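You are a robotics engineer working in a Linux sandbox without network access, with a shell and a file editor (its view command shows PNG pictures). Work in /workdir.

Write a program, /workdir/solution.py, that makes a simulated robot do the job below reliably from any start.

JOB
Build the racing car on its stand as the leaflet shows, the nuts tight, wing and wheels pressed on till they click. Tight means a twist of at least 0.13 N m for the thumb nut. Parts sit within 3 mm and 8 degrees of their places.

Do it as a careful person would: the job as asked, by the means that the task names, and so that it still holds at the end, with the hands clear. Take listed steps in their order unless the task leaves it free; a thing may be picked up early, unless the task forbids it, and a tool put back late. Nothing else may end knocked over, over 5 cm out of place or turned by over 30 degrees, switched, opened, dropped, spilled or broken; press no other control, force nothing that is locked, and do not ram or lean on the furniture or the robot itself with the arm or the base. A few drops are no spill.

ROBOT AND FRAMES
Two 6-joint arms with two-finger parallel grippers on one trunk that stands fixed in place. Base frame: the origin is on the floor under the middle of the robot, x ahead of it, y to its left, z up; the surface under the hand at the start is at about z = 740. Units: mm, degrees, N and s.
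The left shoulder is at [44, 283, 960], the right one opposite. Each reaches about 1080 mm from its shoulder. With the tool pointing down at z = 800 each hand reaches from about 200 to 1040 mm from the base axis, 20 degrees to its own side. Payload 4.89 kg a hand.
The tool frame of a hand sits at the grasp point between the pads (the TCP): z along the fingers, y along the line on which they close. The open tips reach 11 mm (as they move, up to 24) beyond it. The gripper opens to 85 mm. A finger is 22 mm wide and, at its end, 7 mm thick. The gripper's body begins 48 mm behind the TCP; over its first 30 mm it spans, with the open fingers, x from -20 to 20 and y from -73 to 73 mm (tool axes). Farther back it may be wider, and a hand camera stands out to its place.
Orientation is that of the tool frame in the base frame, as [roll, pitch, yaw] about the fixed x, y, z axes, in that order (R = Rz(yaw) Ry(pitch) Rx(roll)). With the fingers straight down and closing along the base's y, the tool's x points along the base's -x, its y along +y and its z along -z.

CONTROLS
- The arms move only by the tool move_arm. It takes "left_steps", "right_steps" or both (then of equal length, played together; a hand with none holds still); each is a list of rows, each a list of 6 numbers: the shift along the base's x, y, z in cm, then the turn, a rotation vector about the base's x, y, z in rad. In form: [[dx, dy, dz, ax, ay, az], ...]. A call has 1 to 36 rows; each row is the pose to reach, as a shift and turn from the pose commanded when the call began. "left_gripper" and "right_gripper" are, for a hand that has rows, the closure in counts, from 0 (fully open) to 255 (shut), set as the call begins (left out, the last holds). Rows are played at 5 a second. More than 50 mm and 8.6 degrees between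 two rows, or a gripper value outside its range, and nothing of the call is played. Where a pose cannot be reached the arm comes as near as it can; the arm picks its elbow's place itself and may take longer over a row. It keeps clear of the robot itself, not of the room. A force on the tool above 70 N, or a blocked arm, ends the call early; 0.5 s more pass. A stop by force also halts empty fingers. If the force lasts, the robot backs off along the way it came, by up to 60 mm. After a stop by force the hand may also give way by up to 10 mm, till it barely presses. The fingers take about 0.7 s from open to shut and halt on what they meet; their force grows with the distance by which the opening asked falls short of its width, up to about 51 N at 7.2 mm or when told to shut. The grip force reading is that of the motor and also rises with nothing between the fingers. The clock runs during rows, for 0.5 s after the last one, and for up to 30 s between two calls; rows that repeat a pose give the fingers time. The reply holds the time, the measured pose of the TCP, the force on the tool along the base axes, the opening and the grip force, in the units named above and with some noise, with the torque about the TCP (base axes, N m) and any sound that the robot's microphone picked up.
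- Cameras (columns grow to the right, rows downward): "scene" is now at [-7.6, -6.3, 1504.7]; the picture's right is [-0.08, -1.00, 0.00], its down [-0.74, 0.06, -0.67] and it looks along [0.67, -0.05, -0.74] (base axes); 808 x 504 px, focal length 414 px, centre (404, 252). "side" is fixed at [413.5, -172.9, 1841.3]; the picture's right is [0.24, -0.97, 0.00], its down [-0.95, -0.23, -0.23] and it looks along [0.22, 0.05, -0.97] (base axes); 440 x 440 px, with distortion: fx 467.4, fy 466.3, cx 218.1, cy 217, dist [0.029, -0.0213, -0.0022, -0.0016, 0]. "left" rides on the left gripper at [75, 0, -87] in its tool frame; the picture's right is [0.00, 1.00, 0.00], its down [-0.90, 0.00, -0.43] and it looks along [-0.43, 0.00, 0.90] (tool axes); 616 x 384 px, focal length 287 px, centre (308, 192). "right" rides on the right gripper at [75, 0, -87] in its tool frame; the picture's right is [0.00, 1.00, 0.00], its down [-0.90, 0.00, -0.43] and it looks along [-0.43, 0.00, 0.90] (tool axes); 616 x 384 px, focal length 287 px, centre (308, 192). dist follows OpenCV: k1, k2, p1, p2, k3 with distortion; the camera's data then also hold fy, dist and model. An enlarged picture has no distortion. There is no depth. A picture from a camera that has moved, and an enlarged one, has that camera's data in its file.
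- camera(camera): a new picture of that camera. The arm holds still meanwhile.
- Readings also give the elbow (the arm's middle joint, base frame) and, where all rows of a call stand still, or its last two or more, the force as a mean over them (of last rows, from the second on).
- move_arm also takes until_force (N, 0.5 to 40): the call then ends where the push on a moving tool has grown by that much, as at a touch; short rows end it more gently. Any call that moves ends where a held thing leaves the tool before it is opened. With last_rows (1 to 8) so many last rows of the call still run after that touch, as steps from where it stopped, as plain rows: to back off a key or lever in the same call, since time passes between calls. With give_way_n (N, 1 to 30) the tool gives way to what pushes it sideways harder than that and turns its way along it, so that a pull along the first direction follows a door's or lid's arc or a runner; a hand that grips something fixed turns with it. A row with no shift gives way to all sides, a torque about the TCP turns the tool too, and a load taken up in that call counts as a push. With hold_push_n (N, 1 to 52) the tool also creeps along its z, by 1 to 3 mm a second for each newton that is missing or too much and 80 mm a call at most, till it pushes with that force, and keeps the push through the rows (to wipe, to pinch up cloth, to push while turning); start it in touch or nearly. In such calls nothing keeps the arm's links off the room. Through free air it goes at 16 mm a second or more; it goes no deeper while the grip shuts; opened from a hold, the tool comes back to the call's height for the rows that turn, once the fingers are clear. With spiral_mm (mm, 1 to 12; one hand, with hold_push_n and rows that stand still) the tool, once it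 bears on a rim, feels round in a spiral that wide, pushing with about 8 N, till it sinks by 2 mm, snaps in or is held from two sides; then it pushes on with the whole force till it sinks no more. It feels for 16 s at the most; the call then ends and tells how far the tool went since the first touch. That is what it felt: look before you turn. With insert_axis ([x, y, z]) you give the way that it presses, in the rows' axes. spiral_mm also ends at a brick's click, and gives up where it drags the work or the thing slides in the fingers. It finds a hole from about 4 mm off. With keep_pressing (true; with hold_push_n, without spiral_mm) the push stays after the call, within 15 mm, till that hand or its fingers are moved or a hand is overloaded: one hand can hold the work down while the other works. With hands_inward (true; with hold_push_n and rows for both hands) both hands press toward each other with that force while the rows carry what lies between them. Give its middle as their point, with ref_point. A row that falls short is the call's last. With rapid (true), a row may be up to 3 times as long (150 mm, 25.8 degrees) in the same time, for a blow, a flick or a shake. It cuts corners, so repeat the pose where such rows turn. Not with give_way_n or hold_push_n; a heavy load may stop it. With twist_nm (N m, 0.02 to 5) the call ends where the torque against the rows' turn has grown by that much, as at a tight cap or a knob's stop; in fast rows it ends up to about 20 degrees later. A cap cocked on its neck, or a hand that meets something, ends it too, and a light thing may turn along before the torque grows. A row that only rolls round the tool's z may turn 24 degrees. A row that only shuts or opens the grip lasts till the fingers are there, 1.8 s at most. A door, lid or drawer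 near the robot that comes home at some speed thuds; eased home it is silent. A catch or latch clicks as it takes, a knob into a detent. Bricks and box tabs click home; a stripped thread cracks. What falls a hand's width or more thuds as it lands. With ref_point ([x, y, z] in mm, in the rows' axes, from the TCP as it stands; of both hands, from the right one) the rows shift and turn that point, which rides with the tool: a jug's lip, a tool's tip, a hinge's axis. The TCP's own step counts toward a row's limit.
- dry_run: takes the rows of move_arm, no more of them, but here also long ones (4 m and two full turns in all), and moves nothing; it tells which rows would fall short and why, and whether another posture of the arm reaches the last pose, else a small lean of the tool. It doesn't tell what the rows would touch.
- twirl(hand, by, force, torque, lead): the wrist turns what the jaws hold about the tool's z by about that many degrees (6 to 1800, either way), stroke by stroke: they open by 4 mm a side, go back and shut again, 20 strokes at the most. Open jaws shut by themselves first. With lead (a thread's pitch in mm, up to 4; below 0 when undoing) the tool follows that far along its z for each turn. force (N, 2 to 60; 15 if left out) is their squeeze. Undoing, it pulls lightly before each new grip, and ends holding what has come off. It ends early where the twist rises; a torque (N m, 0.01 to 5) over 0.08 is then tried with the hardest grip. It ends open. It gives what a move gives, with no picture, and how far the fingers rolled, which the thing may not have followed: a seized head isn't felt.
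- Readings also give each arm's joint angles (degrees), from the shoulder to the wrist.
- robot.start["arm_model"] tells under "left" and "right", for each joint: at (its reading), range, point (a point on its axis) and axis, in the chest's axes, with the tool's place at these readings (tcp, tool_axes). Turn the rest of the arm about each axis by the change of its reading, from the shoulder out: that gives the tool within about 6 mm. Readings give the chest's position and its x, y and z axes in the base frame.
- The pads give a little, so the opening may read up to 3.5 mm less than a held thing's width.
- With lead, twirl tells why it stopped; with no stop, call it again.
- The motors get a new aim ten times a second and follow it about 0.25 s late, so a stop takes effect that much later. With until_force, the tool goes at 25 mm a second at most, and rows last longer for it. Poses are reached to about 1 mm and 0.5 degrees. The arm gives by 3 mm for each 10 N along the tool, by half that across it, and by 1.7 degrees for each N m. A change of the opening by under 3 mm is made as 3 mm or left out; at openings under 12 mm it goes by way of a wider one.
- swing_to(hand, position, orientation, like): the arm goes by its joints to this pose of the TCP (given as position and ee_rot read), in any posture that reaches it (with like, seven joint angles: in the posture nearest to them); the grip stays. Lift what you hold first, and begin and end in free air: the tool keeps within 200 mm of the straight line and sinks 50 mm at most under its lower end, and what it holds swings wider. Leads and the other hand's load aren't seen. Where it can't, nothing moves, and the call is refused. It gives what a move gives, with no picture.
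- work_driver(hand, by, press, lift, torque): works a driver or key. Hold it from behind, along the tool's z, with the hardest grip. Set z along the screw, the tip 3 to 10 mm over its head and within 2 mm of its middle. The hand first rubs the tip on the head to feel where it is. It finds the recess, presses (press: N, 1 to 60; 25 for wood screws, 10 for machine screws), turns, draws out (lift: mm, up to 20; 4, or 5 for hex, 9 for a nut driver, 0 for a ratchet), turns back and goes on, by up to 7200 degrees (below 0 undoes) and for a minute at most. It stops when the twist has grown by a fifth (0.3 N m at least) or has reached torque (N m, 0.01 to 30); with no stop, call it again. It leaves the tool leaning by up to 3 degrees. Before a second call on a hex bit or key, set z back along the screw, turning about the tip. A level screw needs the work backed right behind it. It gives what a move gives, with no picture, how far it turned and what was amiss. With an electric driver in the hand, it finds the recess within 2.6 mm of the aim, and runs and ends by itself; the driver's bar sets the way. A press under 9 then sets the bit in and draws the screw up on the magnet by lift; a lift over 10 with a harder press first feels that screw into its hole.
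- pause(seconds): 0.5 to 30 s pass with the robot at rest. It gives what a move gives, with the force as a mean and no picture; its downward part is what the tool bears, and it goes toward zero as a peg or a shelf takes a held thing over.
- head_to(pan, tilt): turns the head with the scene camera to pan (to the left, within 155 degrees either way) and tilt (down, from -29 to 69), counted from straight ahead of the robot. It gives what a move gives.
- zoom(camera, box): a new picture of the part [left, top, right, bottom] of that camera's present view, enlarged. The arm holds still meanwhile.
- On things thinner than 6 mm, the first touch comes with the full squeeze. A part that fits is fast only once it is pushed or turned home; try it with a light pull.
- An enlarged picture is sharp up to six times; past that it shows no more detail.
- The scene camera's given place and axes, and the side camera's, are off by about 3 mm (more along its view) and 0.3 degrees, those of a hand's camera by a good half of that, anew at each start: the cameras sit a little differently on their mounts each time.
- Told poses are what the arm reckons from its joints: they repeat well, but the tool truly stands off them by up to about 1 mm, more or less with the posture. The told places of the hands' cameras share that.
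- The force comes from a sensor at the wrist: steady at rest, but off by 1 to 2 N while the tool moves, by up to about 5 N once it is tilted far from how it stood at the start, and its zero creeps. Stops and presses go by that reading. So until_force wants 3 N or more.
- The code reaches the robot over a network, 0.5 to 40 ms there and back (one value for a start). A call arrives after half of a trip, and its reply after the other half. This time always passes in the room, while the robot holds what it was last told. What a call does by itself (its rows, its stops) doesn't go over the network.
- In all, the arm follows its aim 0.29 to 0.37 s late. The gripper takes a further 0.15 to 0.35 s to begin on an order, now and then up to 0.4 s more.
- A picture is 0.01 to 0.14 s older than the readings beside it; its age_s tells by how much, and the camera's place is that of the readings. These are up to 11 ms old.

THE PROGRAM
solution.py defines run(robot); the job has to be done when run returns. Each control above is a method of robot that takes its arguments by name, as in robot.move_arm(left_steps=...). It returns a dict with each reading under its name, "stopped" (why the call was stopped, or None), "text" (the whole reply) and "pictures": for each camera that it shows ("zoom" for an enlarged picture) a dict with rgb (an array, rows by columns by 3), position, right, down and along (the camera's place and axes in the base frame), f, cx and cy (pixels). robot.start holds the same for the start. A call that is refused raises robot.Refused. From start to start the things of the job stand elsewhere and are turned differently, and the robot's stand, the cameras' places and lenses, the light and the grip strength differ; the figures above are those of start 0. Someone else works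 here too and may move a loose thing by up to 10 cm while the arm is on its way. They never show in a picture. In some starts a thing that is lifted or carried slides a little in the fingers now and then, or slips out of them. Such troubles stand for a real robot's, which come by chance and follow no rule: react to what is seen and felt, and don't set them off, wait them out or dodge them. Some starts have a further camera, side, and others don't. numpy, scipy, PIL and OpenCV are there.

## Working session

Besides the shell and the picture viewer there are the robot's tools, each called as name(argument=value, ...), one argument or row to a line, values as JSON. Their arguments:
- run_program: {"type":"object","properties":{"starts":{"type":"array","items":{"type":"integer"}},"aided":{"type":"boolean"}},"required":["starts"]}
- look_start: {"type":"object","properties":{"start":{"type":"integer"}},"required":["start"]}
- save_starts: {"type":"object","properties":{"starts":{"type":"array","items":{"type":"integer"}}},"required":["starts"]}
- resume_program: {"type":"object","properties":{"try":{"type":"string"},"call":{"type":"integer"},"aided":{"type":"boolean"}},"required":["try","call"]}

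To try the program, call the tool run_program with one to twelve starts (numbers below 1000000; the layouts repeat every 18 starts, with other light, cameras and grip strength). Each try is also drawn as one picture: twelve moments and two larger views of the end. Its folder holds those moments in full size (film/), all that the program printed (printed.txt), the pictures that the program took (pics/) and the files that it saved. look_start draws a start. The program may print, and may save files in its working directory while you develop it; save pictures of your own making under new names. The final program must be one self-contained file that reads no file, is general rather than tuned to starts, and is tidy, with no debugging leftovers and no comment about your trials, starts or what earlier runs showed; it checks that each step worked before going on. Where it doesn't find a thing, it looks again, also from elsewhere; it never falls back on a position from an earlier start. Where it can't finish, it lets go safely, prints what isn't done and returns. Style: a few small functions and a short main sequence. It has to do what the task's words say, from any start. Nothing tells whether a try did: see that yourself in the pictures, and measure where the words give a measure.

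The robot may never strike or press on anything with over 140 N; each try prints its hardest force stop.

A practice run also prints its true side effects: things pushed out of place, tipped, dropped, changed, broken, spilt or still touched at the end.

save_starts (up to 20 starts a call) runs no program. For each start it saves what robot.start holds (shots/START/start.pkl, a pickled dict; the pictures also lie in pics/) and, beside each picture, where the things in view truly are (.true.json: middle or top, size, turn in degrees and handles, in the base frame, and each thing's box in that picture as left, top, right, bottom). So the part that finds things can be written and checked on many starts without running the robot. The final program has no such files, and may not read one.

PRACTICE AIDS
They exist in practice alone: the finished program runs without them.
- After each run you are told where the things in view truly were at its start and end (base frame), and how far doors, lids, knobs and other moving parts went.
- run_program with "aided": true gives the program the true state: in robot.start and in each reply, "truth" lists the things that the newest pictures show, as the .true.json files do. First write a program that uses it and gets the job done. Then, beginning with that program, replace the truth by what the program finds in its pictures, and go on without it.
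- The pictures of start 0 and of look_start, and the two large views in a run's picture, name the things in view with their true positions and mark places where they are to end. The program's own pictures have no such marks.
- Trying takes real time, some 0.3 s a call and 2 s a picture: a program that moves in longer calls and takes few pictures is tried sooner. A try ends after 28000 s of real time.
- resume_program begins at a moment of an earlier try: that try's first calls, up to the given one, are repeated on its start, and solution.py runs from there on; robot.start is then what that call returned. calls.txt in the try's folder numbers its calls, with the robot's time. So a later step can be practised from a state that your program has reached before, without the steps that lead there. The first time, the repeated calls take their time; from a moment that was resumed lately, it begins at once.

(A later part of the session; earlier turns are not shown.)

```bash
cd /workdir && cat src/d_motion* src/h_steps*
```

```text
# ---------------------------------------------------------------- the arms

DOWN = turn("y", 180)


class Trouble(Exception):
    """A step did not go as planned."""


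class Hopeless(Exception):
    """The job cannot be finished."""


def posture(sign, tool):
    """The centres of the wrist's housings and its roll angle at a pose of the tool, or None out of reach."""
    shoulder, wrist = np.array([60, 420 * sign, 960]), apply(tool, (0, 0, -242))
    way = wrist - shoulder
    if np.hypot(*way[:2]) < 220:
        return None
    swing = np.arctan2(way[1], way[0]) + sign * np.arcsin(134 / np.hypot(*way[:2]))
    across = np.array([-np.sin(swing), np.cos(swing), 0])
    x, y, z = tool[:3, 2]
    link = np.array([-z * across[1], z * across[0], x * across[1] - y * across[0]])
    housing = wrist - 100 * unit(link)
    forearm = housing + 134 * sign * across
    roll = np.degrees(np.arctan2(link @ tool[:3, 1], -link @ tool[:3, 0]))
    if np.linalg.norm(link) < 0.45 or abs(roll) > 171 or not 230 < np.linalg.norm(forearm - shoulder) < 800:
        return None
    return np.array([wrist, housing, forearm]), roll


def straight(sign, start, goal, step):
    """Poses on the line to the goal, with the wrist rolling the way that its range allows; None if neither does."""
    relative = Rotation.from_matrix(start[:3, :3].T @ goal[:3, :3])
    quat = relative.as_quat(canonical=True)
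    twist = 2 * np.arctan2(quat[2], quat[3])
    swing = (relative * Rotation.from_rotvec((0, 0, -twist))).as_rotvec()
    move = goal[:3, 3] - start[:3, 3]
    for roll in (twist, twist - np.copysign(2 * np.pi, twist)):
        count = int(max(np.linalg.norm(move) / step, np.hypot(np.linalg.norm(swing), roll) / 0.14)) + 1
        poses = [shift(*move * k) @ start @ nudge([0, 0, 0, *swing * k]) @ nudge([0, 0, 0, 0, 0, roll * k])
                 for k in np.arange(1, count + 1) / count]
        if abs(roll) < 0.2:
            return poses
        before, *postures = (posture(sign, pose) for pose in (start, *poses))
        if all(postures) and np.abs(np.diff([p[1] for p in [before or postures[0], *postures]])).max() < 90:
            return poses
    return None


def play(robot, paths, opening=None, **options):
    """Moves hands through poses that lie a row apart; returns the last reply."""
    for first in range(0, max(map(len, paths.values())), 36):
        for hand, poses in paths.items():
            steps = [gap(hand.aim, pose) for pose in poses[first:first + 36]]
            options[hand.side + "_steps"] = [np.r_[move / 10, spin].tolist() for move, spin in steps]
            if opening is not None:
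                options[hand.side + "_gripper"] = int(round(255 * np.clip(1 - opening / WIDEST, 0, 1)))
        reply = robot.move_arm(**options)
        for hand, poses in paths.items():
            hand.aim = poses[first:first + 36][-1]
            hand.read(reply)
        if reply["stopped"]:
            break
    return reply


class Hand:
    """One arm with its gripper and camera.

    `aim` is the commanded pose of the tool and `pose` the measured one. While it has a `load`, `hold` is the tool's
    pose in the frame of that thing. From among things, `way_out` is the free pose to draw back to.
    """

    def __init__(self, robot, side):
        self.robot, self.side, self.sign = robot, side, 1 if side == "left" else -1
        self.camera, self.mount = Camera(robot, side), CAMERA
        self.load = self.hold = self.width = self.way_out = self.idle_force = None
        self.clicked = False
        self.read(robot.start)
        self.aim = self.pose

    def read(self, reply):
        self.pose = shift(*reply[self.side + "_position"]) @ turn("xyz", reply[self.side + "_ee_rot"])
        self.opening = reply[self.side + "_opening"]
        self.force = np.array(reply.get(self.side + "_mean force", reply[self.side + "_contact_force"]))
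        self.clicked |= any(sound in str(reply.get("heard")) for sound in ("snap", "click"))
        if reply.get("stopped"):
            self.aim = self.pose

    def holds(self):
        return self.width - min(7, self.width / 2) < self.opening < self.width + 3

    def check_load(self, reply):
        if self.load and ("left the tool" in (reply["stopped"] or "") or not self.holds()):
            raise Trouble(f"the {self.load.kind.name} slipped out of the fingers")

    def follow(self, poses, opening=None):
        """Moves through poses in free air, and corrects the last one if need be."""
        for _ in range(2):
            reply = play(self.robot, {self: poses + poses[-1:]}, opening)
            self.check_load(reply)
            distance, angle = apart(self.pose, poses[-1])
            if reply["stopped"] or distance > 3 and np.linalg.norm(self.force) > 9:
                raise Trouble(f"the {self.side} arm met something")
            if distance < 3 and angle < 2:
                return
            self.aim = self.pose
            poses = self.line(poses[-1], 10)
        raise Trouble(f"the {self.side} arm did not arrive")

    def line(self, goal, step):
        poses = straight(self.sign, self.aim, goal, step)
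        if poses is None:
            raise Trouble(f"the {self.side} arm cannot reach that far")
        return poses

    def move(self, goal, step=20):
        self.follow(self.line(goal, step))

    def steer(self, goal):
        """Moves the open fingers about a thing that stays between them."""
        play(self.robot, {self: self.line(goal, 5) + [goal]})

    def feel(self, goal, force, step):
        """Moves gently to the goal; returns whether it touched something on the way."""
        start, way = self.aim, unit(gap(self.aim, goal)[0])
        reply = play(self.robot, {self: self.line(goal, step)}, until_force=force)
        self.check_load(reply)
        if "on the row's line" in (reply["stopped"] or ""):
            self.aim = shift(*way * (way @ gap(start, self.pose)[0])) @ start
        return bool(reply["stopped"])

    def bring(self, goal, way):
        """Lines the load up with a pose near by, as seen along a way.

        The tool goes in steps of about a millimetre; what is left over is made up for by a slight tilt.
        """
        self.move(goal @ self.hold, 5)
        for _ in range(3):
            here = self.carried().pose
            miss = np.cross(way, np.cross(gap(here, goal)[0], way))
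            steps, axis = np.where(np.abs(miss) > 0.8, miss, 0), self.pose[:3, 2]
            lever = axis @ gap(self.pose, here)[0]
            tilt = np.cross(axis, miss - steps) / lever
            if not steps.any() and np.linalg.norm(tilt) < max(0.2 / lever, 0.005):
                return
            self.move(shift(*steps) @ self.aim @ nudge([0, 0, 0, *tilt @ self.aim[:3, :3]]))

    def grip(self, opening):
        play(self.robot, {self: [self.aim] * 5}, opening)

    def draw_back(self):
        if self.way_out is not None:
            self.move(self.way_out)
            self.way_out = None

    def look(self, *frames):
        """Lets the arm settle and takes a view for each frame of points, a whole picture for None."""
        self.read(self.robot.pause(seconds=0.5))
        if max(apart(self.aim, self.pose)) > 1.2:
            self.aim = self.pose
        return [self.camera.snap(self.pose @ self.mount, points) for points in frames]

    def calibrate(self):
        """Finds how the camera sits on its mount from where it sees the finger tips."""
        sights = []
        for opening in (12, 40, 85):
            self.grip(opening)
            view, = self.look(apply(self.pose, np.vstack([pads(85).corners, pads(12).corners])))
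            sights.append((view, pads(self.opening), self.pose, False))
        self.mount = self.mount @ align(sights, self.pose, (0,) * 6, (2, 2, 3, 0.12, 0.15, 0.15))[1]

    def carried(self):
        return Thing(self.load.kind, self.pose @ inverse(self.hold))

    def shapes(self):
        carried = [(self.load.kind.model, self.carried().pose)] if self.load else []
        return [(gripper(round(self.opening)), self.pose), *carried]


# ---------------------------------------------------------------- taking and putting

def lies_as_known(bench, hand, thing):
    """Takes a last look before a grasp and corrects the thing's pose; False if it has moved or gone."""
    kind = thing.kind
    view, = hand.look(around(thing.middle, kind.model.reach + 15))
    view = view.behind(bench.blockers(thing))
    if len(view.visible(kind.model, thing.pose)) < 0.4 * len(view.behind([]).visible(kind.model, thing.pose)):
        return True
    score, pose = verdict([view], kind.model, kind.colour, thing.pose)
    distance, angle = apart(pose, thing.pose)
    if score < 0.62 * kind.plain or distance > 3.5 or angle > 6:
        return False
    thing.pose = pose
    return True


def pick(bench, thing, grasp):
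    """Takes a thing, from where it lies or from the other hand, and draws it clear."""
    hand, giver, planned = grasp.hand, bench.other(grasp.hand), thing.pose
    bench.handled.add(thing.kind)
    bench.failed.append(grasp.tool)
    travel(bench, hand, grasp.way_out, grasp.width + 8)
    thing.sure = giver.load is thing or lies_as_known(bench, hand, thing)
    if not thing.sure:
        raise Trouble(f"the {thing.kind.name} is no longer where it was")
    motion = thing.pose @ inverse(planned)
    hand.way_out, hand.width = motion @ grasp.way_out, grasp.width
    hand.move(hand.way_out)
    blocked = hand.feel(motion @ grasp.tool, 6, 4) and apart(hand.pose, motion @ grasp.tool)[0] > 2
    if not blocked:
        hand.grip(0)
    if blocked or not hand.holds():
        thing.sure = False
        hand.grip(grasp.width + 8)
        raise Trouble(f"the fingers missed the {thing.kind.name}")
    bench.failed.pop()
    hand.load, hand.hold = thing, grasp.hold @ shift(*(inverse(motion @ grasp.tool) @ hand.pose)[:3, 3] * (1, 0, 1))
    if giver.load is thing:
        let_go(bench, giver)
        park(bench, giver)
    elif thing is not bench.car:
        bench.fixtures += thing.holder()
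        bench.loose.remove(thing)
    hand.draw_back()


def withdraw(bench, hand, opening):
    """Sets the fingers to an opening and draws them back from among things."""
    leave = way_out(hand, hand.aim, opening, bench.obstacles(hand))
    hand.load, hand.way_out = None, shift(z=55) @ hand.aim if leave is None else leave
    hand.grip(opening)
    hand.draw_back()


def let_go(bench, hand):
    hand.load.pose = hand.carried().pose
    withdraw(bench, hand, max(hand.opening, hand.width + 4))


def put_down(bench, hand, goal):
    """Stands the hand's load on the table."""
    thing = hand.load
    travel(bench, hand, shift(z=30) @ goal @ hand.hold)
    sight_load(hand, hand.look(None))
    hand.way_out = hand.aim
    hand.move(shift(z=5) @ goal @ hand.hold)
    hand.feel(shift(z=-1.5) @ goal @ hand.hold, 3, 1)
    bench.leave(thing)
    let_go(bench, hand)
    thing.pose = goal


def plan_move(bench, thing):
    """A grasp that takes a thing to a free spot on the table, the right way up or nearer to that; or None."""
    kind = thing.kind
    rests = sorted((rest for rest, _ in kind.rests[bool(kind.holder):]), key=kind.tumbled)
    better = [rest for rest in rests if kind.tumbled(rest) < kind.tumbled(thing.pose) - 30]
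    ways = [way for rest in better for way in (rest, *kind.leaning(rest))]
    same = max(rests, key=lambda rest: max((rest @ twin)[2, :3] @ thing.pose[2, :3] for twin in kind.twins))
    goals = chain(free_spots(bench, kind, ways, 16) if ways else [], free_spots(bench, kind, [same], 32))
    return plan_grasp(bench, thing, goals, [hand for hand in bench.hands if not hand.load])


def set_aside(bench, thing):
    """Moves a thing to a free spot; returns False if it cannot be got at."""
    for hand in bench.hands:
        park(bench, hand)
    grasp = plan_move(bench, thing)
    if grasp:
        pick(bench, thing, grasp)
        put_down(bench, grasp.hand, grasp.goal)
    return bool(grasp)


def drag(bench, thing):
    """Draws a thing into the open under the shut finger tips; returns False if even they do not get at it."""
    plan = plan_drag(bench, thing)
    if plan:
        hand, way_in, tool, move = plan
        travel(bench, hand, way_in, 0)
        hand.way_out = hand.aim
        if not hand.feel(tool, 5, 4):
            hand.feel(shift(z=-7) @ tool, 4, 1)
        bench.handled.add(thing.kind)
        thing.pose, thing.sure = move @ thing.pose, False
        play(bench.robot, {hand: hand.line(move @ hand.aim, 4)}, hold_push_n=6)
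        hand.aim = hand.pose
        hand.move(shift(z=4) @ hand.aim)
        withdraw(bench, hand, 0)
    return bool(plan)


def hand_over(bench, thing, seat, takers):
    """Has one hand take a tumbled thing and the other take it from there; returns that grasp, or None."""
    for hand in bench.hands:
        park(bench, hand)
    spots = free_spots(bench, thing.kind, [thing.kind.rests[-1][0]], 1)
    for spot, hand in product(spots, sorted(takers, key=lambda hand: hand.sign * thing.middle[1])):
        if grasps := plan_handover(bench, thing, bench.place(thing.kind, seat), hand, (*spot[:2, 3], TABLE + 120)):
            first, second = grasps
            pick(bench, thing, first)
            travel(bench, first.hand, first.goal @ first.hand.hold)
            sight_load(first.hand, first.hand.look(None))
            first.hand.move(first.goal @ first.hand.hold)
            thing.pose = first.goal
            pick(bench, thing, second)
            return second
    return None


def fetch(bench, kind, seat):
    """Takes a part in a grip with which it can go into its seat; returns the hand and the seat, turned to suit."""
    hands = [hand for hand in bench.hands if not hand.load and (kind is not wheel or hand.sign * seat[1, 3] > 0)]
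    for _ in range(6):
        things = sorted(search(bench, kind), key=lambda thing: -hands[0].sign * thing.middle[1])
        for thing in things:
            if grasp := plan_grasp(bench, thing, [bench.place(kind, seat)], hands, seated=True):
                pick(bench, thing, grasp)
                return grasp.hand, inverse(bench.car.pose) @ grasp.goal
        if kind.tumbled(things[0].pose) > 30 and (grasp := hand_over(bench, things[0], seat, hands)):
            return grasp.hand, inverse(bench.car.pose) @ grasp.goal
        neighbours = [other for other in bench.loose if other not in things and other.kind is not aerial
                      and collide(other.kind.model, other.pose, kind.model, things[0].pose, 45)]
        if not any(set_aside(bench, thing) for thing in (*things, *neighbours)) and not drag(bench, things[0]):
            break
    raise Trouble(f"the {kind.name} cannot be got at")


def off_seat(bench, hand, seat):
    """How far the hand's load stands out of its seat, and its offset to the side."""
    kind = hand.load.kind
    offset = (inverse(bench.place(kind, seat)) @ hand.carried().pose)[:3, 3]
    return -offset @ kind.inward, offset - offset @ kind.inward * np.array(kind.inward)


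def insert(bench, hand, seat):
    """Leads the hand's load into its seat. Where it meets the rim, it feels round the spot at which it got deepest."""
    kind = hand.load.kind
    way, across = bench.place(kind, seat)[:3, :3] @ kind.inward, np.linalg.svd([kind.inward])[2][1:].T
    travel(bench, hand, outward(kind, bench.place(kind, seat), kind.travel + 12) @ hand.hold)
    hand.way_out = hand.aim
    centre, least, misses = np.zeros(3), kind.travel - 1.5, 0
    for _ in range(30):
        sight_car(bench, hand, None, around(hand.carried().middle, kind.model.reach + 12))
        if bench.strapped() and bench.misplaced(25, 2.5):
            raise Trouble("the car stands askew")
        hand.idle_force = hand.force
        aside = centre + 0.35 * np.sqrt(misses) * across @ (np.cos(2.4 * misses), np.sin(2.4 * misses))
        hand.bring(outward(kind, bench.place(kind, seat), kind.travel + 2.5) @ shift(*aside), way)
        hand.feel(shift(*way * (off_seat(bench, hand, seat)[0] - kind.short + 0.3)) @ hand.aim, kind.push, 1)
        left, aside = off_seat(bench, hand, seat)
        if left < kind.short + 2:
            return
        centre, least, misses = (aside, left, 0) if left < least - 0.4 else (centre, least, misses + 1)
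        hand.move(shift(*way * (left - kind.travel - 8)) @ hand.aim, 4)
    raise Trouble(f"the {kind.name} does not go in")


# ---------------------------------------------------------------- fastening

def screw_down(bench, hand, seat):
    """Turns the nut that the hand holds down its stud; returns whether it got tight."""
    centred = shift(z=3.5 + tip(hand.width)) @ turn("z", heading(hand.hold) + 180) @ DOWN
    distance, angle = apart(hand.hold, centred)
    if distance > 1.2 or angle > 2.5:
        hand.grip(hand.width + 6)
        hand.steer(outward(nut, bench.car.pose @ seat, nut.short) @ centred)
    upright, rolled = outward(nut, bench.car.pose @ seat, 1.5) @ centred, 0
    for _ in range(9):
        reply = bench.robot.twirl(hand=hand.side, by=720, force=15, torque=0.22, lead=0.7)
        hand.read(reply)
        hand.aim, rolled = hand.pose, rolled + reply["fingers rolled"]
        if reply["stopped"] and "twist" not in reply["stopped"]:
            break
        if reply["stopped"] and rolled > 1400:
            return True
        hand.steer(upright)
    return False


def brace(bench, helper, kind, seat):
    """Sets a hand's shut fingers on the car to hold it down against a push on this seat; returns the way they push.

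    The front gearbox balances a push on the wing. The strap's rib keeps the car between the cheeks of its stand, which
    take a push on a wheel.
    """
    lean = turn("x", -22 * helper.sign)
    if kind is wing:
        spot = shift(-97, 0, 67.4) @ lean @ DOWN @ shift(0, -7.5 * helper.sign)
    else:
        spot = shift(-14 - 0.16 * seat[0, 3], 24, 79.5) @ lean @ turn("z", -90 * helper.sign) @ DOWN @ shift(-10)
    touch = bench.car.pose @ spot @ shift(z=-tip(0))
    way = -UP if kind is wing else touch[:3, 2]
    travel(bench, helper, shift(*-60 * way) @ touch, 0)
    helper.way_out = helper.aim
    if helper.feel(shift(*-6 * way) @ touch, 5, 4):
        raise Trouble(f"the {helper.side} hand met something over the car")
    helper.look()
    helper.idle_force = helper.force
    helper.feel(shift(*0.5 * way) @ touch, 3, 1)
    return way


def push_with(bench, ways, force, stride=2):
    """Moves both hands by as much as their arms give, so that each pushes along its way with this force alone."""
    paths = {}
    for hand, way in ways.items():
        lacking, along = force * way + hand.force - hand.idle_force, hand.aim[:3, 2]
        step = 0.15 * (lacking + along * (along @ lacking))
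        paths[hand] = [shift(*step - way * max(step @ way - stride, 0)) @ hand.aim] * 3
    play(bench.robot, paths)


def press_home(bench, hand, seat):
    """Presses the hand's load on till it clicks, while the other hand pushes as hard to keep the car on its stand.

    The two pushes on either end of the car for the wing have to rise and fall in step, or it tips.
    """
    kind, helper = hand.load.kind, bench.other(hand)
    ways = {hand: (bench.car.pose @ seat)[:3, :3] @ kind.inward, helper: brace(bench, helper, kind, seat)}
    helper.clicked, starts = False, {each: each.pose for each in ways}
    for force in (4, 4, 5, *range(6, 58, 3)) if kind is wing else (10, 19, 28, 37, 46, 54, 54):
        push_with(bench, ways, force, 2 if kind is wing else 4)
        strayed = any(apart(each.pose, starts[each])[0] > 9 for each in ways)
        if helper.clicked or strayed:
            break
    home = helper.clicked or not strayed and off_seat(bench, hand, seat)[0] < 2
    if home and kind is wheel:
        play(bench.robot, {hand: [hand.pose] * 5}, hand.width + 4)
    else:
        for share in (1, 0.5, *[0] * 8):
            push_with(bench, ways, share * force * (not strayed))
            if all(np.linalg.norm(each.force - each.idle_force) < 2.2 for each in ways):
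                break
    play(bench.robot, {helper: [helper.pose, *[shift(*-5 * ways[helper]) @ helper.pose] * 2]})
    if not home:
        raise Trouble(f"the {kind.name} does not click home")


def shows_seated(bench, kind, seat, views, least):
    """Whether the views show a part in its seat, with at least this score."""
    place = bench.car.pose @ seat
    views = [view.behind(shape for shape in view.blockers if shape[0] is not kind.model) for view in views]
    near, far = (verdict(views, kind.model, kind.colour, place, spread)
                 for spread in ((0.5, 0.5, 3, 3, 3, 2), (3, 5, 3, 3, 3, 6)))
    score, pose = far if far[0] > near[0] + 0.12 else near
    move, spin = gap(place, pose)
    tilt = np.degrees(np.linalg.norm(np.cross(spin, place[:3, :3] @ kind.inward)))
    return score > least and np.linalg.norm(move) < 3 and tilt < 6 and way_round(views, kind.model, pose) is pose


def sits(bench, kind, seat, hand=None):
    """Whether a part is seen in its seat: from where the hand is, or else from the two best sides."""
    thing = Thing(kind, bench.car.pose @ seat)
    if hand is None:
        hand, tool = viewpoint(bench, thing)
        travel(bench, hand, tool, WIDEST)
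    _, close = sight_car(bench, hand, None, around(thing.middle, kind.model.reach + 15))
    if shows_seated(bench, kind, seat, [close], 0.4):
        return True
    return shows_seated(bench, kind, seat, two_looks(bench, thing), 0.3)


def square(bench, seat):
    """Nudges the bumper back against both its pins if it lies askew on them, lest it jam there."""
    def fingers(x, z):
        return bench.car.pose @ seat @ shift(x, 0, z) @ turn("y", -12) @ DOWN @ shift(z=-tip(0))

    hand = min(bench.hands, key=lambda hand: strain(hand, fingers(-30, 42)))
    for _ in range(3 * free_line(hand, fingers(-30, 80), fingers(-26, 9), 0, bench.obstacles(hand), 2)):
        travel(bench, hand, fingers(-30, 42), 0)
        views = sight_car(bench, hand, around(apply(bench.car.pose @ seat, (23, 0, 9)), 70))
        pose = measure(views, BUMPER, bench.car.pose @ seat, (1, 1, 0.3, 0.1, 0.1, 1.5))[0]
        if apart(pose, bench.car.pose @ seat)[1] < 0.35:
            return
        hand.way_out = hand.aim
        hand.move(fingers(-26, 9))
        hand.feel(fingers(-19, 9), 3, 2)
        hand.move(fingers(-26, 9))
        hand.draw_back()


def fit(bench, kind, seat):
    """Does one step of the leaflet, as far as it is still to do, and checks it.

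    What has clicked home or got tight is never taken again, as the car would come along.
    """
    hand, tight = None, True
    inspect(bench)
    if not bench.occupied(seat):
        if bench.strapped() and bench.misplaced(1.2 if kind is bumper else 12, 1.6):
            straighten(bench, 1.2)
        hand, seat = fetch(bench, kind, seat)
        insert(bench, hand, seat)
        if kind.snaps:
            press_home(bench, hand, seat)
        if kind is nut:
            tight = screw_down(bench, hand, seat)
        bench.fitted.append((kind, seat))
        let_go(bench, hand)
        bench.other(hand).draw_back()
    if not (sits(bench, *bench.fitted[-1], hand) or kind.snaps or kind is nut and tight):
        bench.fitted.pop()
        raise Trouble(f"the {kind.name} does not sit in its place")
    if not tight:
        raise Hopeless("the thumb nut does not get tight")
    if kind is bumper:
        square(bench, seat)


def straighten(bench, slack):
    """Sets the car back by its strap's rib to where it stood, if the work has shifted it by more than the slack."""
    hand, hold = bench.hands[1], shift(-14, 24, 71 + tip(11.6)) @ DOWN
    inspect(bench)
    for _ in range(5):
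        travel(bench, hand, shift(z=60) @ bench.car.pose @ hold, 22)
        sight_car(bench, hand, None)
        if not bench.misplaced(slack, 1.4):
            return
        hand.way_out = hand.aim
        if not hand.feel(bench.car.pose @ hold, 5, 4):
            hand.grip(0)
            lift = shift(z=4 * bench.misplaced(np.inf, 1.2))
            with suppress(Trouble):
                for pose in (lift @ hand.aim, lift @ bench.stand @ hold, bench.stand @ hold):
                    hand.move(pose, 1)
            bench.car.pose, hand.way_out = bench.stand, shift(z=60) @ hand.aim
            hand.grip(22)
        hand.draw_back()
    raise Trouble("the car does not sit straight on its stand")


def fallen(bench, thing):
    """The pose in which a thing comes to rest if it falls straight down."""
    shapes = bench.shapes()
    while thing.bottom > TABLE + 1 and not any(collide(thing.kind.model, thing.pose, *shape, -1) for shape in shapes):
        thing.pose = shift(z=-1.5) @ thing.pose
    return thing.pose


def recover(bench):
    """After a mishap, brings both hands clear and empty."""
    for hand in bench.hands:
        if hand.load and not hand.holds():
            hand.load.pose = fallen(bench, hand.carried())
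            bench.leave(hand.load)
            hand.load = None
        elif hand.load:
            bench.tried.append((hand.load.kind, hand))
    for hand in sorted(bench.hands, key=lambda hand: hand.load is not None):
        hand.draw_back()
        if hand.load:
            kind = hand.load.kind
            rests = [rest for rest, _ in kind.rests[bool(kind.holder):]]
            spots = free_spots(bench, kind, chain(rests, *map(kind.leaning, rests)), 16)
            goals = (arrival(hand, kind, hand.hold, hand.width, spot, bench.obstacles(hand), False) for spot in spots)
            goal = next((goal for goal in goals if goal is not None), None)
            if goal is None:
                raise Trouble(f"there is no room to put the {kind.name} down")
            put_down(bench, hand, goal)


def persist(bench, job, *details):
    """Does a job. After a mishap it tidies up and begins again; after several it doubts where the parts lie."""
    for attempt in range(8):
        try:
            if attempt:
                recover(bench)
            if attempt in (2, 5):
                for thing in bench.loose:
                    thing.sure = False
            return job(bench, *details)
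        except (Trouble, bench.robot.Refused, ValueError, IndexError, cv2.error) as trouble:
            reason = str(trouble)
            print(f"Setback: {reason}.")
    raise Hopeless(reason)


def crowding(bench):
    """The loose things under the car's place or right beside it."""
    return [thing for thing in bench.loose
            if collide(thing.kind.model, thing.pose, CHASSIS, shift(z=-40) @ bench.stand, 20)]


def clear_stand(bench):
    """Finds all parts, and lifts the chassis off if some lie so far under it that no hand gets at them."""
    inspect(bench)
    if bench.car.holder():
        complete = survey(bench, 4)
        for hand in bench.hands:
            park(bench, hand)
        if complete and all(plan_move(bench, thing) for thing in crowding(bench)):
            return
        if not set_aside(bench, bench.car):
            raise Trouble("the chassis cannot be lifted")
    survey(bench)
    while any(set_aside(bench, thing) for thing in crowding(bench)):
        inspect(bench)


def seat_chassis(bench):
    """Puts the chassis on its stand, unless it sits there."""
    inspect(bench)
    for slack, angle in ((5, 1.5), (5, 1.5), (12, 2.5), (12, 2.5)):
        if not bench.misplaced(slack, angle):
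            return
        grasp = plan_grasp(bench, bench.car, [bench.stand], bench.hands, seated=True)
        if not grasp:
            break
        pick(bench, bench.car, grasp)
        insert(bench, grasp.hand, np.eye(4))
        let_go(bench, grasp.hand)
        sight_car(bench, grasp.hand, None)
    raise Trouble("the chassis cannot be set on its stand")


def unseated(bench):
    """Looks the whole car over; gives the steps whose parts are no longer in their seats."""
    views = two_looks(bench, bench.car)
    doubtful = [step for step in bench.fitted if not any(shows_seated(bench, *step, [view], 0.45) for view in views)]
    return [step for step in doubtful if not sits(bench, *step)]


def stand_back(bench):
    recover(bench)
    for hand in bench.hands:
        park(bench, hand)


def run(robot):
    bench, steps = Bench(robot), list(STEPS)
    try:
        persist(bench, find_car)
        persist(bench, clear_stand)
        persist(bench, seat_chassis)
        while steps:
            persist(bench, fit, *steps[0])
            steps.pop(0)
        persist(bench, straighten, 1.5)
        if steps := persist(bench, unseated):
            raise Hopeless("not every part has stayed in its place")
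        print("The car is built.")
    except Hopeless as reason:
        print(f"Stopped because {reason}. Not done: {', '.join(kind.name for kind, _ in steps) or 'centring the car'}.")
    with suppress(Hopeless):
        persist(bench, stand_back)
```

```bash
cd /workdir && cat src/f_bench* src/g_finding*
```

```text
# ---------------------------------------------------------------- the bench and the ways over it

class Bench:
    """All that is known of the work place."""

    def __init__(self, robot):
        self.robot, self.head = robot, Camera(robot, "scene")
        self.hands = Hand(robot, "left"), Hand(robot, "right")
        self.eye = None                     # the pose of the head's camera
        self.car = self.stand = None        # the chassis, and its pose when it is in its place
        self.fixtures = []                  # models and poses of what stays where it is
        self.loose, self.refuted = [], []   # parts on the table; sightings that were wrong
        self.fitted = []                    # kinds and seats of the parts on the car
        self.handled = set()                # the kinds of which a part may have tumbled
        self.tried = []                     # kinds and hands of the attempts that have gone wrong
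        self.failed = []                    # poses of a tool at which a grasp has failed
        self.lenience = 0.0                 # by how much a sighting may fall short, once a search has found nothing

    def other(self, hand):
        return self.hands[hand is self.hands[0]]

    def place(self, kind, seat):
        return (self.stand if kind is chassis else self.car.pose) @ seat

    def leave(self, thing):
        """Notes that a thing has left a hand; it has to be looked at again before it is taken."""
        thing.sure = False
        if thing is not self.car:
            self.loose.append(thing)

    def misplaced(self, slack, angle):
        """Whether the car has slid along its stand by more than the slack, or has left its bed between the cheeks."""
        along, *across = (inverse(self.stand) @ self.car.pose)[:3, 3]
        return abs(along) > slack or np.linalg.norm(across) > 2 or apart(self.stand, self.car.pose)[1] > angle

    def strapped(self):
        """Whether the car can be lifted by its strap."""
        return [kind for kind, _ in self.fitted].count(nut) == nut.count

    def occupied(self, seat):
        return any(apart(seat, taken)[0] < 1 for _, taken in self.fitted)

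    def shapes(self, without=None):
        """The models and poses of everything but the hands, what they hold, and one thing."""
        held = [without, *(hand.load for hand in self.hands)]
        things = [thing for thing in (self.car, *self.loose) if thing and thing not in held]
        return (self.fixtures + [(thing.kind.model, thing.pose) for thing in things]
                + [shape for thing in self.loose for shape in thing.holder()]
                + [(kind.model, self.car.pose @ seat) for kind, seat in self.fitted])

    def blockers(self, without=None):
        """What may hide a thing from a camera."""
        shapes = [shape for shape in self.shapes(without) if shape[0] not in (RACK, BLOCK)]
        return shapes + [shape for hand in self.hands for shape in hand.shapes()]

    def obstacles(self, hand, without=None):
        """What a hand must keep clear of. The other hand counts if it is at work; otherwise it makes room."""
        other = self.other(hand)
        busy = other.load or other.way_out is not None
        return self.shapes(without) + ([*other.shapes(), (BULK, other.pose)] if busy else [])

    def missing(self, kind):
        known = [thing.kind for thing in (*self.loose, *(hand.load for hand in self.hands)) if thing]
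        return kind.count - (known + [fitted for fitted, _ in self.fitted]).count(kind)


def moving_shapes(tool, opening, carried=None):
    """The models and poses of a hand; `carried` is the model of its load and the tool's pose in that model's frame."""
    load = [(carried[0], tool @ inverse(carried[1]))] if carried else []
    return [(gripper(round(opening)), tool), (BULK, tool), *load]


def free(hand, tool, opening, obstacles, margin, carried=None):
    """Whether a hand can be at a pose."""
    joints, moving = posture(hand.sign, tool), moving_shapes(tool, opening, carried)
    if joints is None or joints[0][:, 2].min() < TABLE + 75:
        return False
    if min(apply(pose, model.corners)[:, 2].min() for model, pose in moving[:2]) < TABLE + 1.2:
        return False
    for model, pose in obstacles:
        if any(collide(*shape, model, pose, margin) for shape in moving):
            return False
        if model.reach > 55 and model.distance(apply(inverse(pose), joints[0])).min() < 62:
            return False
    return True


def free_line(hand, start, goal, opening, obstacles, margin, carried=None):
    poses = straight(hand.sign, start, goal, 10 + 2 * margin)
    return poses is not None and all(free(hand, pose, opening, obstacles, margin, carried) for pose in poses)


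def strain(hand, tool):
    """How awkward a pose is for an arm; upright, near and with the wrist in mid range is easiest."""
    joints = posture(hand.sign, tool) if tool[2, 2] < -0.45 else None
    stretch = np.linalg.norm(joints[0][2, :2] - (60, 420 * hand.sign)) if joints else 0
    if stretch < 230:
        return np.inf
    return np.degrees(np.arccos(min(-tool[2, 2], 1))) + 0.03 * abs(joints[1]) + 0.03 * stretch


def route(bench, hand, goal, opening):
    """Poses that lead up, across and down to the goal, clear of everything."""
    carried = (hand.load.kind.model, hand.hold) if hand.load else None
    width = hand.opening if hand.load else opening
    # A part that has just fallen cannot be where the hand is.
    guessed = next((thing for thing in bench.loose if not thing.sure and collide(
        thing.kind.model, thing.pose, gripper(round(width)), hand.aim, 2)), None)
    obstacles = bench.obstacles(hand, guessed)

    def raised(tool, height):
        lowest = min(apply(pose, model.corners)[:, 2].min() for model, pose in moving_shapes(tool, 0, carried))
        poses = (shift(z=share * max(0, TABLE + height - lowest)) @ tool for share in (1, 0.75, 0.5, 0.25))
        return next((pose for pose in poses if posture(hand.sign, pose)), tool)

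    near, far = ([shift(x, y * hand.sign) @ pose for x, y in ((-20, 150), (-20, -150), (-200, 0))]
                 for pose in (hand.aim, goal))
    detours = [], *zip(far), [shift(520, 150 * hand.sign, TABLE + 330) @ DOWN], *product(near, far)
    for detour, height in product(detours, (70, 105, 140, 180, 230, 300)):
        corners = [hand.aim, *(raised(pose, height) for pose in (hand.aim, *detour, goal)), goal]
        legs = list(zip(corners, corners[1:], [1, *[12] * (len(detour) + 1), 1]))
        legs = [leg for leg in legs if max(apart(*leg[:2])) > 0.01]
        if all(free_line(hand, start, end, width, obstacles, margin, carried) for start, end, margin in legs):
            return [pose for start, end, _ in legs for pose in straight(hand.sign, start, end, 45) + [end]] or [goal]
    raise Trouble(f"the {hand.side} arm finds no free way")


def park(bench, hand):
    """Takes an idle hand out of the other's way and out of the head's view."""
    home = shift(400, 520 * hand.sign, TABLE + 360) @ DOWN
    if not hand.load and hand.way_out is None and apart(hand.aim, home)[0] > 20:
        hand.follow(route(bench, hand, home, hand.opening))


def travel(bench, hand, goal, opening=None):
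    park(bench, bench.other(hand))
    hand.draw_back()
    if opening is not None and opening < hand.opening - 3:
        hand.grip(opening)
    hand.follow(route(bench, hand, goal, max(hand.opening, opening or 0)), opening)


@dataclass
class Grasp:
    """A way to take a thing and to put it down again."""
    hand: Hand
    hold: np.ndarray        # the tool's pose in the thing's frame
    width: float
    tool: np.ndarray        # the tool's pose as it grips
    way_out: np.ndarray     # its pose before and after that
    goal: np.ndarray        # the thing's pose at the end


def way_out(hand, tool, opening, obstacles, carried=None):
    """A free pose that lies a straight move away from a pose among things, or None."""
    level = unit(tool[:3, 2] * (-1, -1, 0))
    for way in (UP, -tool[:3, 2], level + 0.12 * UP)[:1 if tool[2, 2] < -0.99 else 3]:
        goal = shift(*55 * way) @ tool
        if strain(hand, goal) < np.inf and free_line(hand, tool, goal, opening, obstacles, 1.5, carried):
            return goal
    return None


def outward(kind, pose, distance):
    """The pose of a part that stands this far out of its place."""
    return pose @ shift(*-distance * np.array(kind.inward))


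def suits_seat(kind, hold):
    """Whether a part can be fitted in this hold.

    No finger may lie across its way, a nut must turn with the wrist, the wing must not hide the car, and the hand with
    a wheel must not lean over the car, where the other one is needed.
    """
    return not (abs(hold[:3, 1] @ kind.inward) > 0.5 or kind is nut and np.abs(hold[:2, 2:]).max() > 0.01
                or kind is wing and (hold @ CAMERA)[0, 3] > 30 or kind is wheel and hold[1, 2] < -0.3)


def arrival(hand, kind, hold, width, goal, obstacles, seated):
    """The goal, turned as suits the arm, if a part so held can be brought there and let go; otherwise None."""
    for pose in sorted((goal @ twin for twin in kind.twins), key=lambda pose: strain(hand, pose @ hold)):
        end, hover = pose @ hold, shift(z=30) @ pose @ hold
        if strain(hand, end) == np.inf or seated and not suits_seat(kind, hold):
            break
        if seated:
            end = outward(kind, pose, 0 if kind.snaps else kind.short) @ hold
            hover = outward(kind, pose, kind.travel + 12) @ hold
        if (abs(end[2, 1]) < 0.55 and free(hand, end, width + 4, obstacles, 1.4)
                and way_out(hand, end, width + 4, obstacles) is not None
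                and free_line(hand, hover, shift(z=30) @ hover, width, obstacles, 1.5, (kind.model, hold))):
            return pose
    return None


def grips_on(bench, thing, hands, indices):
    """The ways to put holds on a thing, the easiest first: the cost, the hand, the hold's index and the tool's pose."""
    kind, options = thing.kind, []
    for hand, index, twin in product(hands, indices, kind.twins):
        hold, _, poorness = kind.holds[index]
        tool = thing.pose @ twin @ hold
        failures = bench.tried.count((kind, hand)) + 3 * sum(
            np.linalg.norm(tool - other) < 5 and abs(tool[:3, 1] @ other[:3, 1]) > 0.9 for other in bench.failed)
        options.append((poorness + strain(hand, tool) + 25 * failures, hand, index, tool))
    return sorted((option for option in options if option[0] < np.inf), key=lambda option: option[0])


def departure(hand, thing, index, tool, obstacles):
    """The way out with a thing from a pose at which it is gripped, or None if there is no room to take it so."""
    model, (hold, width, _) = thing.kind.model, thing.kind.holds[index]
    if not (free(hand, tool, width + 8, obstacles, 2) and free(hand, tool, width, [], 0)):
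        return None
    # A thing lifts freely off what it stands in or leans against.
    untouched = [shape for shape in obstacles if not collide(model, thing.pose, *shape, 2)]
    return way_out(hand, tool, width + 8, untouched, (model, hold))


def plan_grasp(bench, thing, goals, hands, seated=False):
    """The easiest grasp with which a thing gets to the first of the goals that can be had, or None."""
    kind, options = thing.kind, grips_on(bench, thing, hands, range(len(thing.kind.holds)))
    obstacles = {hand: bench.obstacles(hand, thing) for hand in hands}

    @cache
    def exit_pose(rank):
        _, hand, index, tool = options[rank]
        return departure(hand, thing, index, tool, obstacles[hand])

    for wish in goals:
        best, least, endings = None, np.inf, {}
        for rank, (cost, hand, index, tool) in enumerate(options):
            hold, width, _ = kind.holds[index]
            if cost + 20 >= least or not seated and exit_pose(rank) is None:
                continue
            if (hand, index) not in endings:
                endings[hand, index] = arrival(hand, kind, hold, width, wish, obstacles[hand], seated)
            goal = endings[hand, index]
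            if goal is not None and cost + strain(hand, goal @ hold) < least and exit_pose(rank) is not None:
                best, least = Grasp(hand, hold, width, tool, exit_pose(rank), goal), cost + strain(hand, goal @ hold)
        if best:
            return best
    return None


def offers(bench, thing, hand, point, wanted):
    """Different grasps with which a hand leans to its own side and shows a thing at a point for the wanted hold."""
    kind, obstacles, offered = thing.kind, bench.shapes(thing), []
    for _, _, index, tool in grips_on(bench, thing, [hand], range(len(kind.holds))):
        hold, width, _ = kind.holds[index]
        if any(np.less(apart(tool, earlier), (6, 20)).all() for earlier in offered):
            continue
        if (exit_pose := departure(hand, thing, index, tool, obstacles)) is not None:
            offered.append(tool)
            for lean in (45, 60):
                ways = [turn("zx", (roll, -lean * hand.sign)) @ DOWN @ inverse(hold) for roll in range(0, 360, 15)]
                way = min(ways, key=lambda way: min((way @ twin @ wanted)[2, 2] for twin in kind.twins))
                goal = shift(*point - apply(way, kind.model.middle)) @ way
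                if strain(hand, goal @ hold) < np.inf and free(hand, goal @ hold, width, obstacles, 12):
                    yield Grasp(hand, hold, width, tool, exit_pose, goal)


def plan_handover(bench, thing, goal, hand, point):
    """The grasps with which the other hand takes a tumbled thing and this one takes it over for its seat, or None."""
    kind, obstacles = thing.kind, bench.shapes(thing)
    endings = {index: pose for index, (hold, width, poorness) in enumerate(kind.holds)
               if poorness < 23 and (pose := arrival(hand, kind, hold, width, goal, obstacles, True)) is not None}
    if not endings:
        return None
    best = min(endings, key=lambda index: kind.holds[index][2] + strain(hand, endings[index] @ kind.holds[index][0]))
    for first in islice(offers(bench, thing, bench.other(hand), point, kind.holds[best][0]), 30):
        offered = first.goal @ first.hold
        giver = moving_shapes(offered, first.width + 8)
        for _, _, index, tool in grips_on(bench, Thing(kind, first.goal), [hand], endings):
            hold, width, _ = kind.holds[index]
            if not free(hand, tool, width + 8, giver, 4):
                continue
            way_in = way_out(hand, tool, width + 8, [*obstacles, *giver, (kind.model, first.goal)])
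            taker = moving_shapes(tool, width, (kind.model, inverse(first.goal) @ tool))
            if way_in is not None and way_out(first.hand, offered, first.width + 4, taker) is not None:
                return first, Grasp(hand, hold, width, tool, way_in, endings[index])
    return None


def plan_drag(bench, thing):
    """A hand, poses for its shut fingers on the way to a thing and just over it, and a shift into the open; or None."""
< truncated lines 286-298 >
...z=1) @ tool
        if strain(hand, tool) < np.inf and free_line(hand, shift(z=-3) @ tool, move @ tool, 0, shapes, 2):
            ways = [way_out(hand, pose, 0, shapes) for pose in (tool, move @ tool)]
            if all(way is not None for way in ways):
                return hand, ways[0], tool, move
    return None


def viewpoint(bench, thing, earlier=()):
    """The hand and the pose of its tool from which a thing shows best, well to the side of the earlier views."""
    model, options = thing.kind.model, []
    points, shapes = apply(thing.pose, model.points[::len(model.points) // 40 + 1]), bench.shapes(thing)
    hands = [hand for hand in bench.hands if not hand.load and hand.way_out is None]
    for yaw, lean in product(range(0, 360, 30), (10, -5, -20, -35)):
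        tool = turn("yz", (lean, yaw)) @ DOWN
        along = (tool @ CAMERA)[:3, 2]
        eye = thing.middle - along * (190 + model.reach)
        tool = shift(*eye - (tool @ CAMERA)[:3, 3]) @ tool
        hidden = np.any([shape.hides(apply(inverse(pose), eye), apply(inverse(pose), points)) for shape, pose in shapes
                         if shape not in (RACK, BLOCK)], axis=0)
        # Which way round a thing lies is told by its top, or by either face of a wheel.
        facing = abs(along @ thing.pose[:3, 1]) if thing.kind is wheel else max(-along @ thing.pose[:3, 2], 0)
        same = any(view.pose[:3, 2] @ along > 0.85 for view in earlier)
        cost = 150 * (hidden.mean() + max(0, 0.45 - facing) + same)
        options += [(cost + strain(hand, tool) + 0.05 * apart(hand.aim, tool)[1] + 0.02 * apart(hand.aim, tool)[0],
                     hand, tool) for hand in hands]
    for cost, hand, tool in sorted(options, key=lambda option: option[0]):
        if cost < np.inf and free_line(hand, shift(z=40) @ tool, tool, WIDEST, bench.obstacles(hand), 12):
            with suppress(Trouble):
                route(bench, hand, tool, WIDEST)
                return hand, tool
    raise Trouble(f"no hand can get a look at the {thing.kind.name}")


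# ---------------------------------------------------------------- finding things

def find_car(bench):
    """Finds the chassis with the head's camera, sets both hands' cameras up over it and measures it."""
    for hand in bench.hands:
        park(bench, hand)
    told = bench.head.first
    bench.eye = shift(*told["position"])
    bench.eye[:3, :3] = Rotation.from_matrix(np.c_[told["right"], told["down"], told["along"]]).as_matrix()
    scene = bench.head.snap(bench.eye)
    rests = [(np.eye(4), 360)]
    sightings = [recognise([scene], CHASSIS, "dark", (x, y, TABLE), rests, 50)
                 for x, y, _ in colour_spots(scene, "dark", 50, 90, 10)]
    for _, seed in ranked(sightings)[:3]:
        poses = [pose for hand in bench.hands if (pose := meet_car(bench, hand, seed)) is not None]
        if len(poses) == 2:
            break
    else:
        raise Trouble("the chassis was not found")
    bench.stand, bench.car = poses[1], Thing(chassis, poses[1], True)
    seen = measure([scene], CHASSIS, bench.stand, (5, 5, 0, 0, 0, 0.3))[0]
    bench.eye = scene.pose = bench.stand @ inverse(seen) @ bench.eye
    leaflet = likeness(scene.behind([(CHASSIS, bench.stand)]), LEAFLET, "white", [bench.stand], 150)[0][1]
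    leaflet = bench.stand @ shift(y=(inverse(bench.stand) @ leaflet)[1, 3])
    bench.fixtures = [(STAND, bench.stand), (LEAFLET, measure([scene], LEAFLET, leaflet, (0, 15, 0, 0, 0, 0))[0])]


def meet_car(bench, hand, seed):
    """The pose of the chassis as a hand sees it near the seed, or None."""
    travel(bench, hand, shift(*seed[:2, 3] - (20, 0), TABLE + 220) @ DOWN, WIDEST)
    # The first whole picture sets the camera's tint.
    hand.look(None)
    hand.calibrate()
    view, = hand.look(None)
    view = view.behind(hand.shapes())
    score, pose = recognise([view], CHASSIS, "dark", seed[:3, 3], [(np.eye(4), 360)], 50)
    pose = measure([view], CHASSIS, pose, (2, 2, 1, 0, 0, 1))[0]
    return pose if score > 0.45 else None


def head_views(bench):
    """Enlarged views from the head of all the table round the stand."""
    for hand in bench.hands:
        park(bench, hand)
    tiles = [[(x + dx, y + dy, 20) for dx in (-190, 190) for dy in (-250, 250)]
             for x in (-160, 140) for y in (-190, 190)]
    return [bench.head.snap(bench.eye, apply(bench.stand, tile)) for tile in tiles]


def clashes(bench, thing, pose, depth):
    """Whether a thing at this pose would lie deeper than this inside something else."""
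    return any(collide(thing.kind.model, pose, model, where, -6 if model in (STAND, LEAFLET, CHASSIS) else -depth)
               or model.reach < 80 and apart(pose, where)[0] < 8
               for model, where in bench.shapes(thing) if model not in (RACK, BLOCK))


def needed(bench, thing):
    """The score from which a sighting counts; what lies far out may well belong to other work."""
    return thing.kind.plain - bench.lenience + max(0, np.abs(thing.middle - bench.stand[:3, 3]).max() - 370) / 600


def spot(bench, views, kind, rests):
    """Adds the best sightings of a kind to the loose things, as far as some are missing."""
    sightings, blockers = [], bench.blockers()
    height, size = apply(rests[0][0], kind.model.middle)[2], int(np.clip(kind.model.reach, 24, 45))
    underside = kind.model.solids[0].colour if len(rests) > 1 else None
    for view, colour in product((view.behind(blockers) for view in views), {kind.colour, underside} - {None}):
        sightings += [recognise([view], kind.model, kind.colour, (x, y, TABLE), rests, 0.5 * kind.model.reach + 6)
                      for x, y, _ in colour_spots(view, colour, height, size, kind.count + 4)]
    for surplus, pose in ranked((score - 0.8 * needed(bench, Thing(kind, pose)), pose) for score, pose in sightings):
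        thing = Thing(kind, pose)
        wrong = any(other.kind is kind and np.linalg.norm(other.middle - thing.middle) < 20 for other in bench.refuted)
        if surplus > 0 and bench.missing(kind) and not (wrong or clashes(bench, thing, pose, 2)):
            bench.loose.append(thing)


def look_at(bench, thing, earlier=()):
    """A close view of a thing from the best side that has not been tried."""
    hand, tool = viewpoint(bench, thing, earlier)
    travel(bench, hand, tool, WIDEST)
    view, = hand.look(around(thing.middle, 1.3 * thing.kind.model.reach + 30))
    return view.behind(bench.blockers(thing))


def two_looks(bench, thing):
    first = look_at(bench, thing)
    return first, look_at(bench, thing, [first])


def look_closer(bench, thing, views):
    """Settles how a thing that has been moved lies: a chassis may lean, and a box on its side hide its marks."""
    if thing is bench.car:
        sight_chassis(thing, views)
    for _ in range(3):
        thing.pose = way_round(views, thing.kind.model, thing.pose)
        top = thing.pose[:3, 2]
        if len(thing.kind.model.bodies) > 1 or top[2] < -0.7 or any(view.pose[:3, 2] @ top < -0.35 for view in views):
            return
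        views = [*views, look_at(bench, thing, views)]


def confirm(bench, thing):
    """Has a hand measure a loose thing, and forgets it if it is not there.

    A thing that may have tumbled, or that is hard to make out, is looked at from more than one side.
    """
    kind, handled = thing.kind, thing.kind in bench.handled
    looks, rests = (kind.model, kind.colour), kind.rests if handled else kind.rests[:1]
    views, matches = [look_at(bench, thing)] if handled else [], []
    slack, least = 110 if kind is chassis else 25 + 0.3 * kind.model.reach, needed(bench, thing)
    while len(views) < 3 and (not matches or 0.2 < matches[0][0] < least + 0.1):
        views.insert(0, look_at(bench, thing, views))
        latest = views[:1 + handled]
        matches = ranked([*matches, recognise(latest, *looks, (*thing.middle[:2], TABLE), rests, slack),
                          verdict(latest, *looks, thing.pose)])
    if handled and kind is not chassis and matches[0][0] < least + 0.1:
        score, pose = recognise_askew(views[:2], *looks, thing.pose, slack)
        if not clashes(bench, thing, pose, 5) and Thing(kind, pose).bottom > TABLE - 3:
            matches = ranked([*matches, (score - 0.05, pose)])
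    if matches[0][0] > least:
        thing.pose, thing.sure = matches[0][1], True
        if handled:
            look_closer(bench, thing, views)
    elif thing is bench.car:
        raise Trouble("the chassis cannot be found")
    else:
        bench.loose.remove(thing)
        bench.refuted.append(thing)


def inspect(bench):
    """Has a hand look at each thing whose pose is in doubt."""
    while doubtful := [thing for thing in (bench.car, *bench.loose) if not thing.sure]:
        confirm(bench, max(doubtful, key=lambda thing: (thing.kind is aerial, -thing.middle[1])))


def take_stock(bench, views):
    """Looks for all that is missing in these views; returns whether everything is accounted for."""
    for tumbled in (False, True):
        for _ in range(3):
            for kind in KINDS:
                if bench.missing(kind) and (kind in bench.handled or not tumbled):
                    spot(bench, views, kind, kind.rests[1:] if tumbled else kind.rests[:1])
            refuted = len(bench.refuted)
            inspect(bench)
            if len(bench.refuted) == refuted:
                break
    return not any(map(bench.missing, KINDS))


def sweep(bench):
    """Whole views from the hands, one after the other, that take in the table round the stand."""
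    for (x, y, yaw), side in product(((-30, 170, -90), (-260, 80, 0), (60, 300, 0), (-200, 300, 0)), BOTH):
        hand = bench.hands[side < 0]
        tool = shift(*bench.stand[:2, 3] + (x, y * side), TABLE + 200) @ turn("z", yaw * side) @ DOWN
        if not hand.load and free(hand, tool, WIDEST, bench.obstacles(hand), 15):
            travel(bench, hand, tool, WIDEST)
            yield hand.look(None)


def survey(bench, most=None):
    """Looks from one place after another until everything is accounted for; returns whether it is."""
    bench.refuted.clear()
    return any(take_stock(bench, views) for views in chain([head_views(bench)], islice(sweep(bench), most)))


def search_car(bench, kind):
    """Looks from two sides for a part that may have fallen on the car."""
    views = []
    while len(views) < 2 and bench.missing(kind):
        views.append(look_at(bench, bench.car, views))
        alike = [shape for shape in views[-1].blockers if any(solid.colour == kind.colour for solid in shape[0].solids)]
        for point in colour_spots(views[-1].behind(alike), kind.colour, 60, 30, 6):
            if bench.missing(kind) and (np.abs(apply(inverse(bench.car.pose), point)[:2]) < (160, 80)).all():
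                bench.loose.append(Thing(kind, shift(*point - kind.model.middle)))
                inspect(bench)


def search(bench, kind):
    """The loose things of a kind; any that is missing is looked for in all ways to lie, on the table and the car."""
    inspect(bench)
    for lenience in (0, 0.06, 0.12):
        if bench.missing(kind):
            bench.lenience = max(bench.lenience, lenience)
            bench.handled.add(kind)
            survey(bench, 0)
            search_car(bench, kind)
        if bench.missing(kind):
            survey(bench)
        if things := [thing for thing in bench.loose if thing.kind is kind]:
            return things
    raise Hopeless(f"the {kind.name} cannot be found")


def sight_load(hand, views):
    """Measures how the hand holds its load: much as it was taken, unless a slide along the fingers fits better."""
    views, pivot = [view.behind(hand.shapes()) for view in views], hand.pose @ shift(z=tip(hand.width) - 5)
    model, known, slack = hand.load.kind.model, hand.carried().pose, (0.4, 0.4, 1, 0.3, 2, 0.3)
    pose, share = measure(views, model, known, (0.8, 0.4, 0.3, 0.3, 1, 0.3), pivot)
    for slide, spread, doubt in ((2.5, slack, 0.003), (5, slack, 0.03), (-2.5, slack, 0.03),
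                                 (0, (4, 0.5, 4, 0.5, 6, 0.5), 0.1)):
        slid, better = measure(views, model, shift(*slide * pivot[:3, 2]) @ known, spread, pivot)
        if better > share + doubt and apart(inverse(slid) @ pivot, inverse(pose) @ pivot)[0] > 1.6:
            pose, share = slid, better
    hand.hold = inverse(pose) @ hand.pose
    return share


def sight_chassis(car, views):
    """Measures the chassis, which may have slid along its stand or have ridden up on a cheek.

    The fewer edges show, the better either has to fit to be believed.
    """
    pose = level = shift(*car.pose[:3, 3]) @ turn("z", heading(car.pose))
    doubt, share = 8 / (1 + sum(len(view.visible(CHASSIS, level)) for view in views)), 0
    for slide in sorted(range(-40, 41, 5), key=abs):
        if abs(slide) <= 10 or share < 0.4:
            slid, better = measure(views, CHASSIS, level @ shift(slide), (2, 1, 0.7, 0.1, 0.1, 0.8))
            if better > share + doubt * bool(slide):
                pose, share = slid, better
    tilted, better = measure(views, CHASSIS, pose, (1, 1, 1.5, 2, 2, 0.7))
    if better > share + doubt + 0.015 and apart(tilted, pose)[1] > 0.9:
        pose, share = tilted, better
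    car.sure = share > 0.3
    if not car.sure:
        raise Trouble("the car is not where it should be")
    car.pose = pose


def sight_car(bench, hand, *frames):
    """Measures the chassis anew, and the hand's load; returns the views."""
    views = [view.behind(bench.blockers()) for view in hand.look(*frames)]
    if hand.load is not bench.car:
        sight_chassis(bench.car, views)
    if hand.load:
        sight_load(hand, views)
    return views


def free_spots(bench, kind, ways, most):
    """Poses in which a thing can be left on bare table: so many for each of these ways to lie, the handiest first."""
    view = bench.head.snap(bench.eye).behind(bench.blockers())
    wood = view.from_above(coloured(view.rgb, "wood"), TABLE_GRID) > 0.5
    # The table's front face looks like more table top.
    wood = cv2.medianBlur(np.uint8(wood & np.roll(wood, 12, axis=1)), 5)
    room = 3 * cv2.distanceTransform(wood, cv2.DIST_L2, 5)
    shapes, margin = bench.shapes() + [(CHASSIS, bench.stand)], 20 if kind is chassis else 32
    places = sorted(product(range(-380, 40, 20), range(-320, 321, 20)), key=lambda p: np.hypot(p[0] + 150, 0.8 * p[1]))

    def roomy(pose):
        cells = np.int32((apply(pose, kind.model.points)[:, :2] - TABLE_GRID[0, 0, :2]) / 3)
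        cells = np.clip(cells, 0, np.array(room.shape[::-1]) - 1)
        return (room[cells[:, 1], cells[:, 0]].min() > margin - 8
                and not any(collide(kind.model, pose, *shape, margin) for shape in shapes))

    for way in ways:
        poses = (shift(*bench.stand[:2, 3] + place, TABLE) @ turn("z", yaw) @ way
                 for place, yaw in product(places, (0, 90, -90, 180, 45, -45, 135, -135)))
        yield from islice(filter(roomy, poses), most)
```

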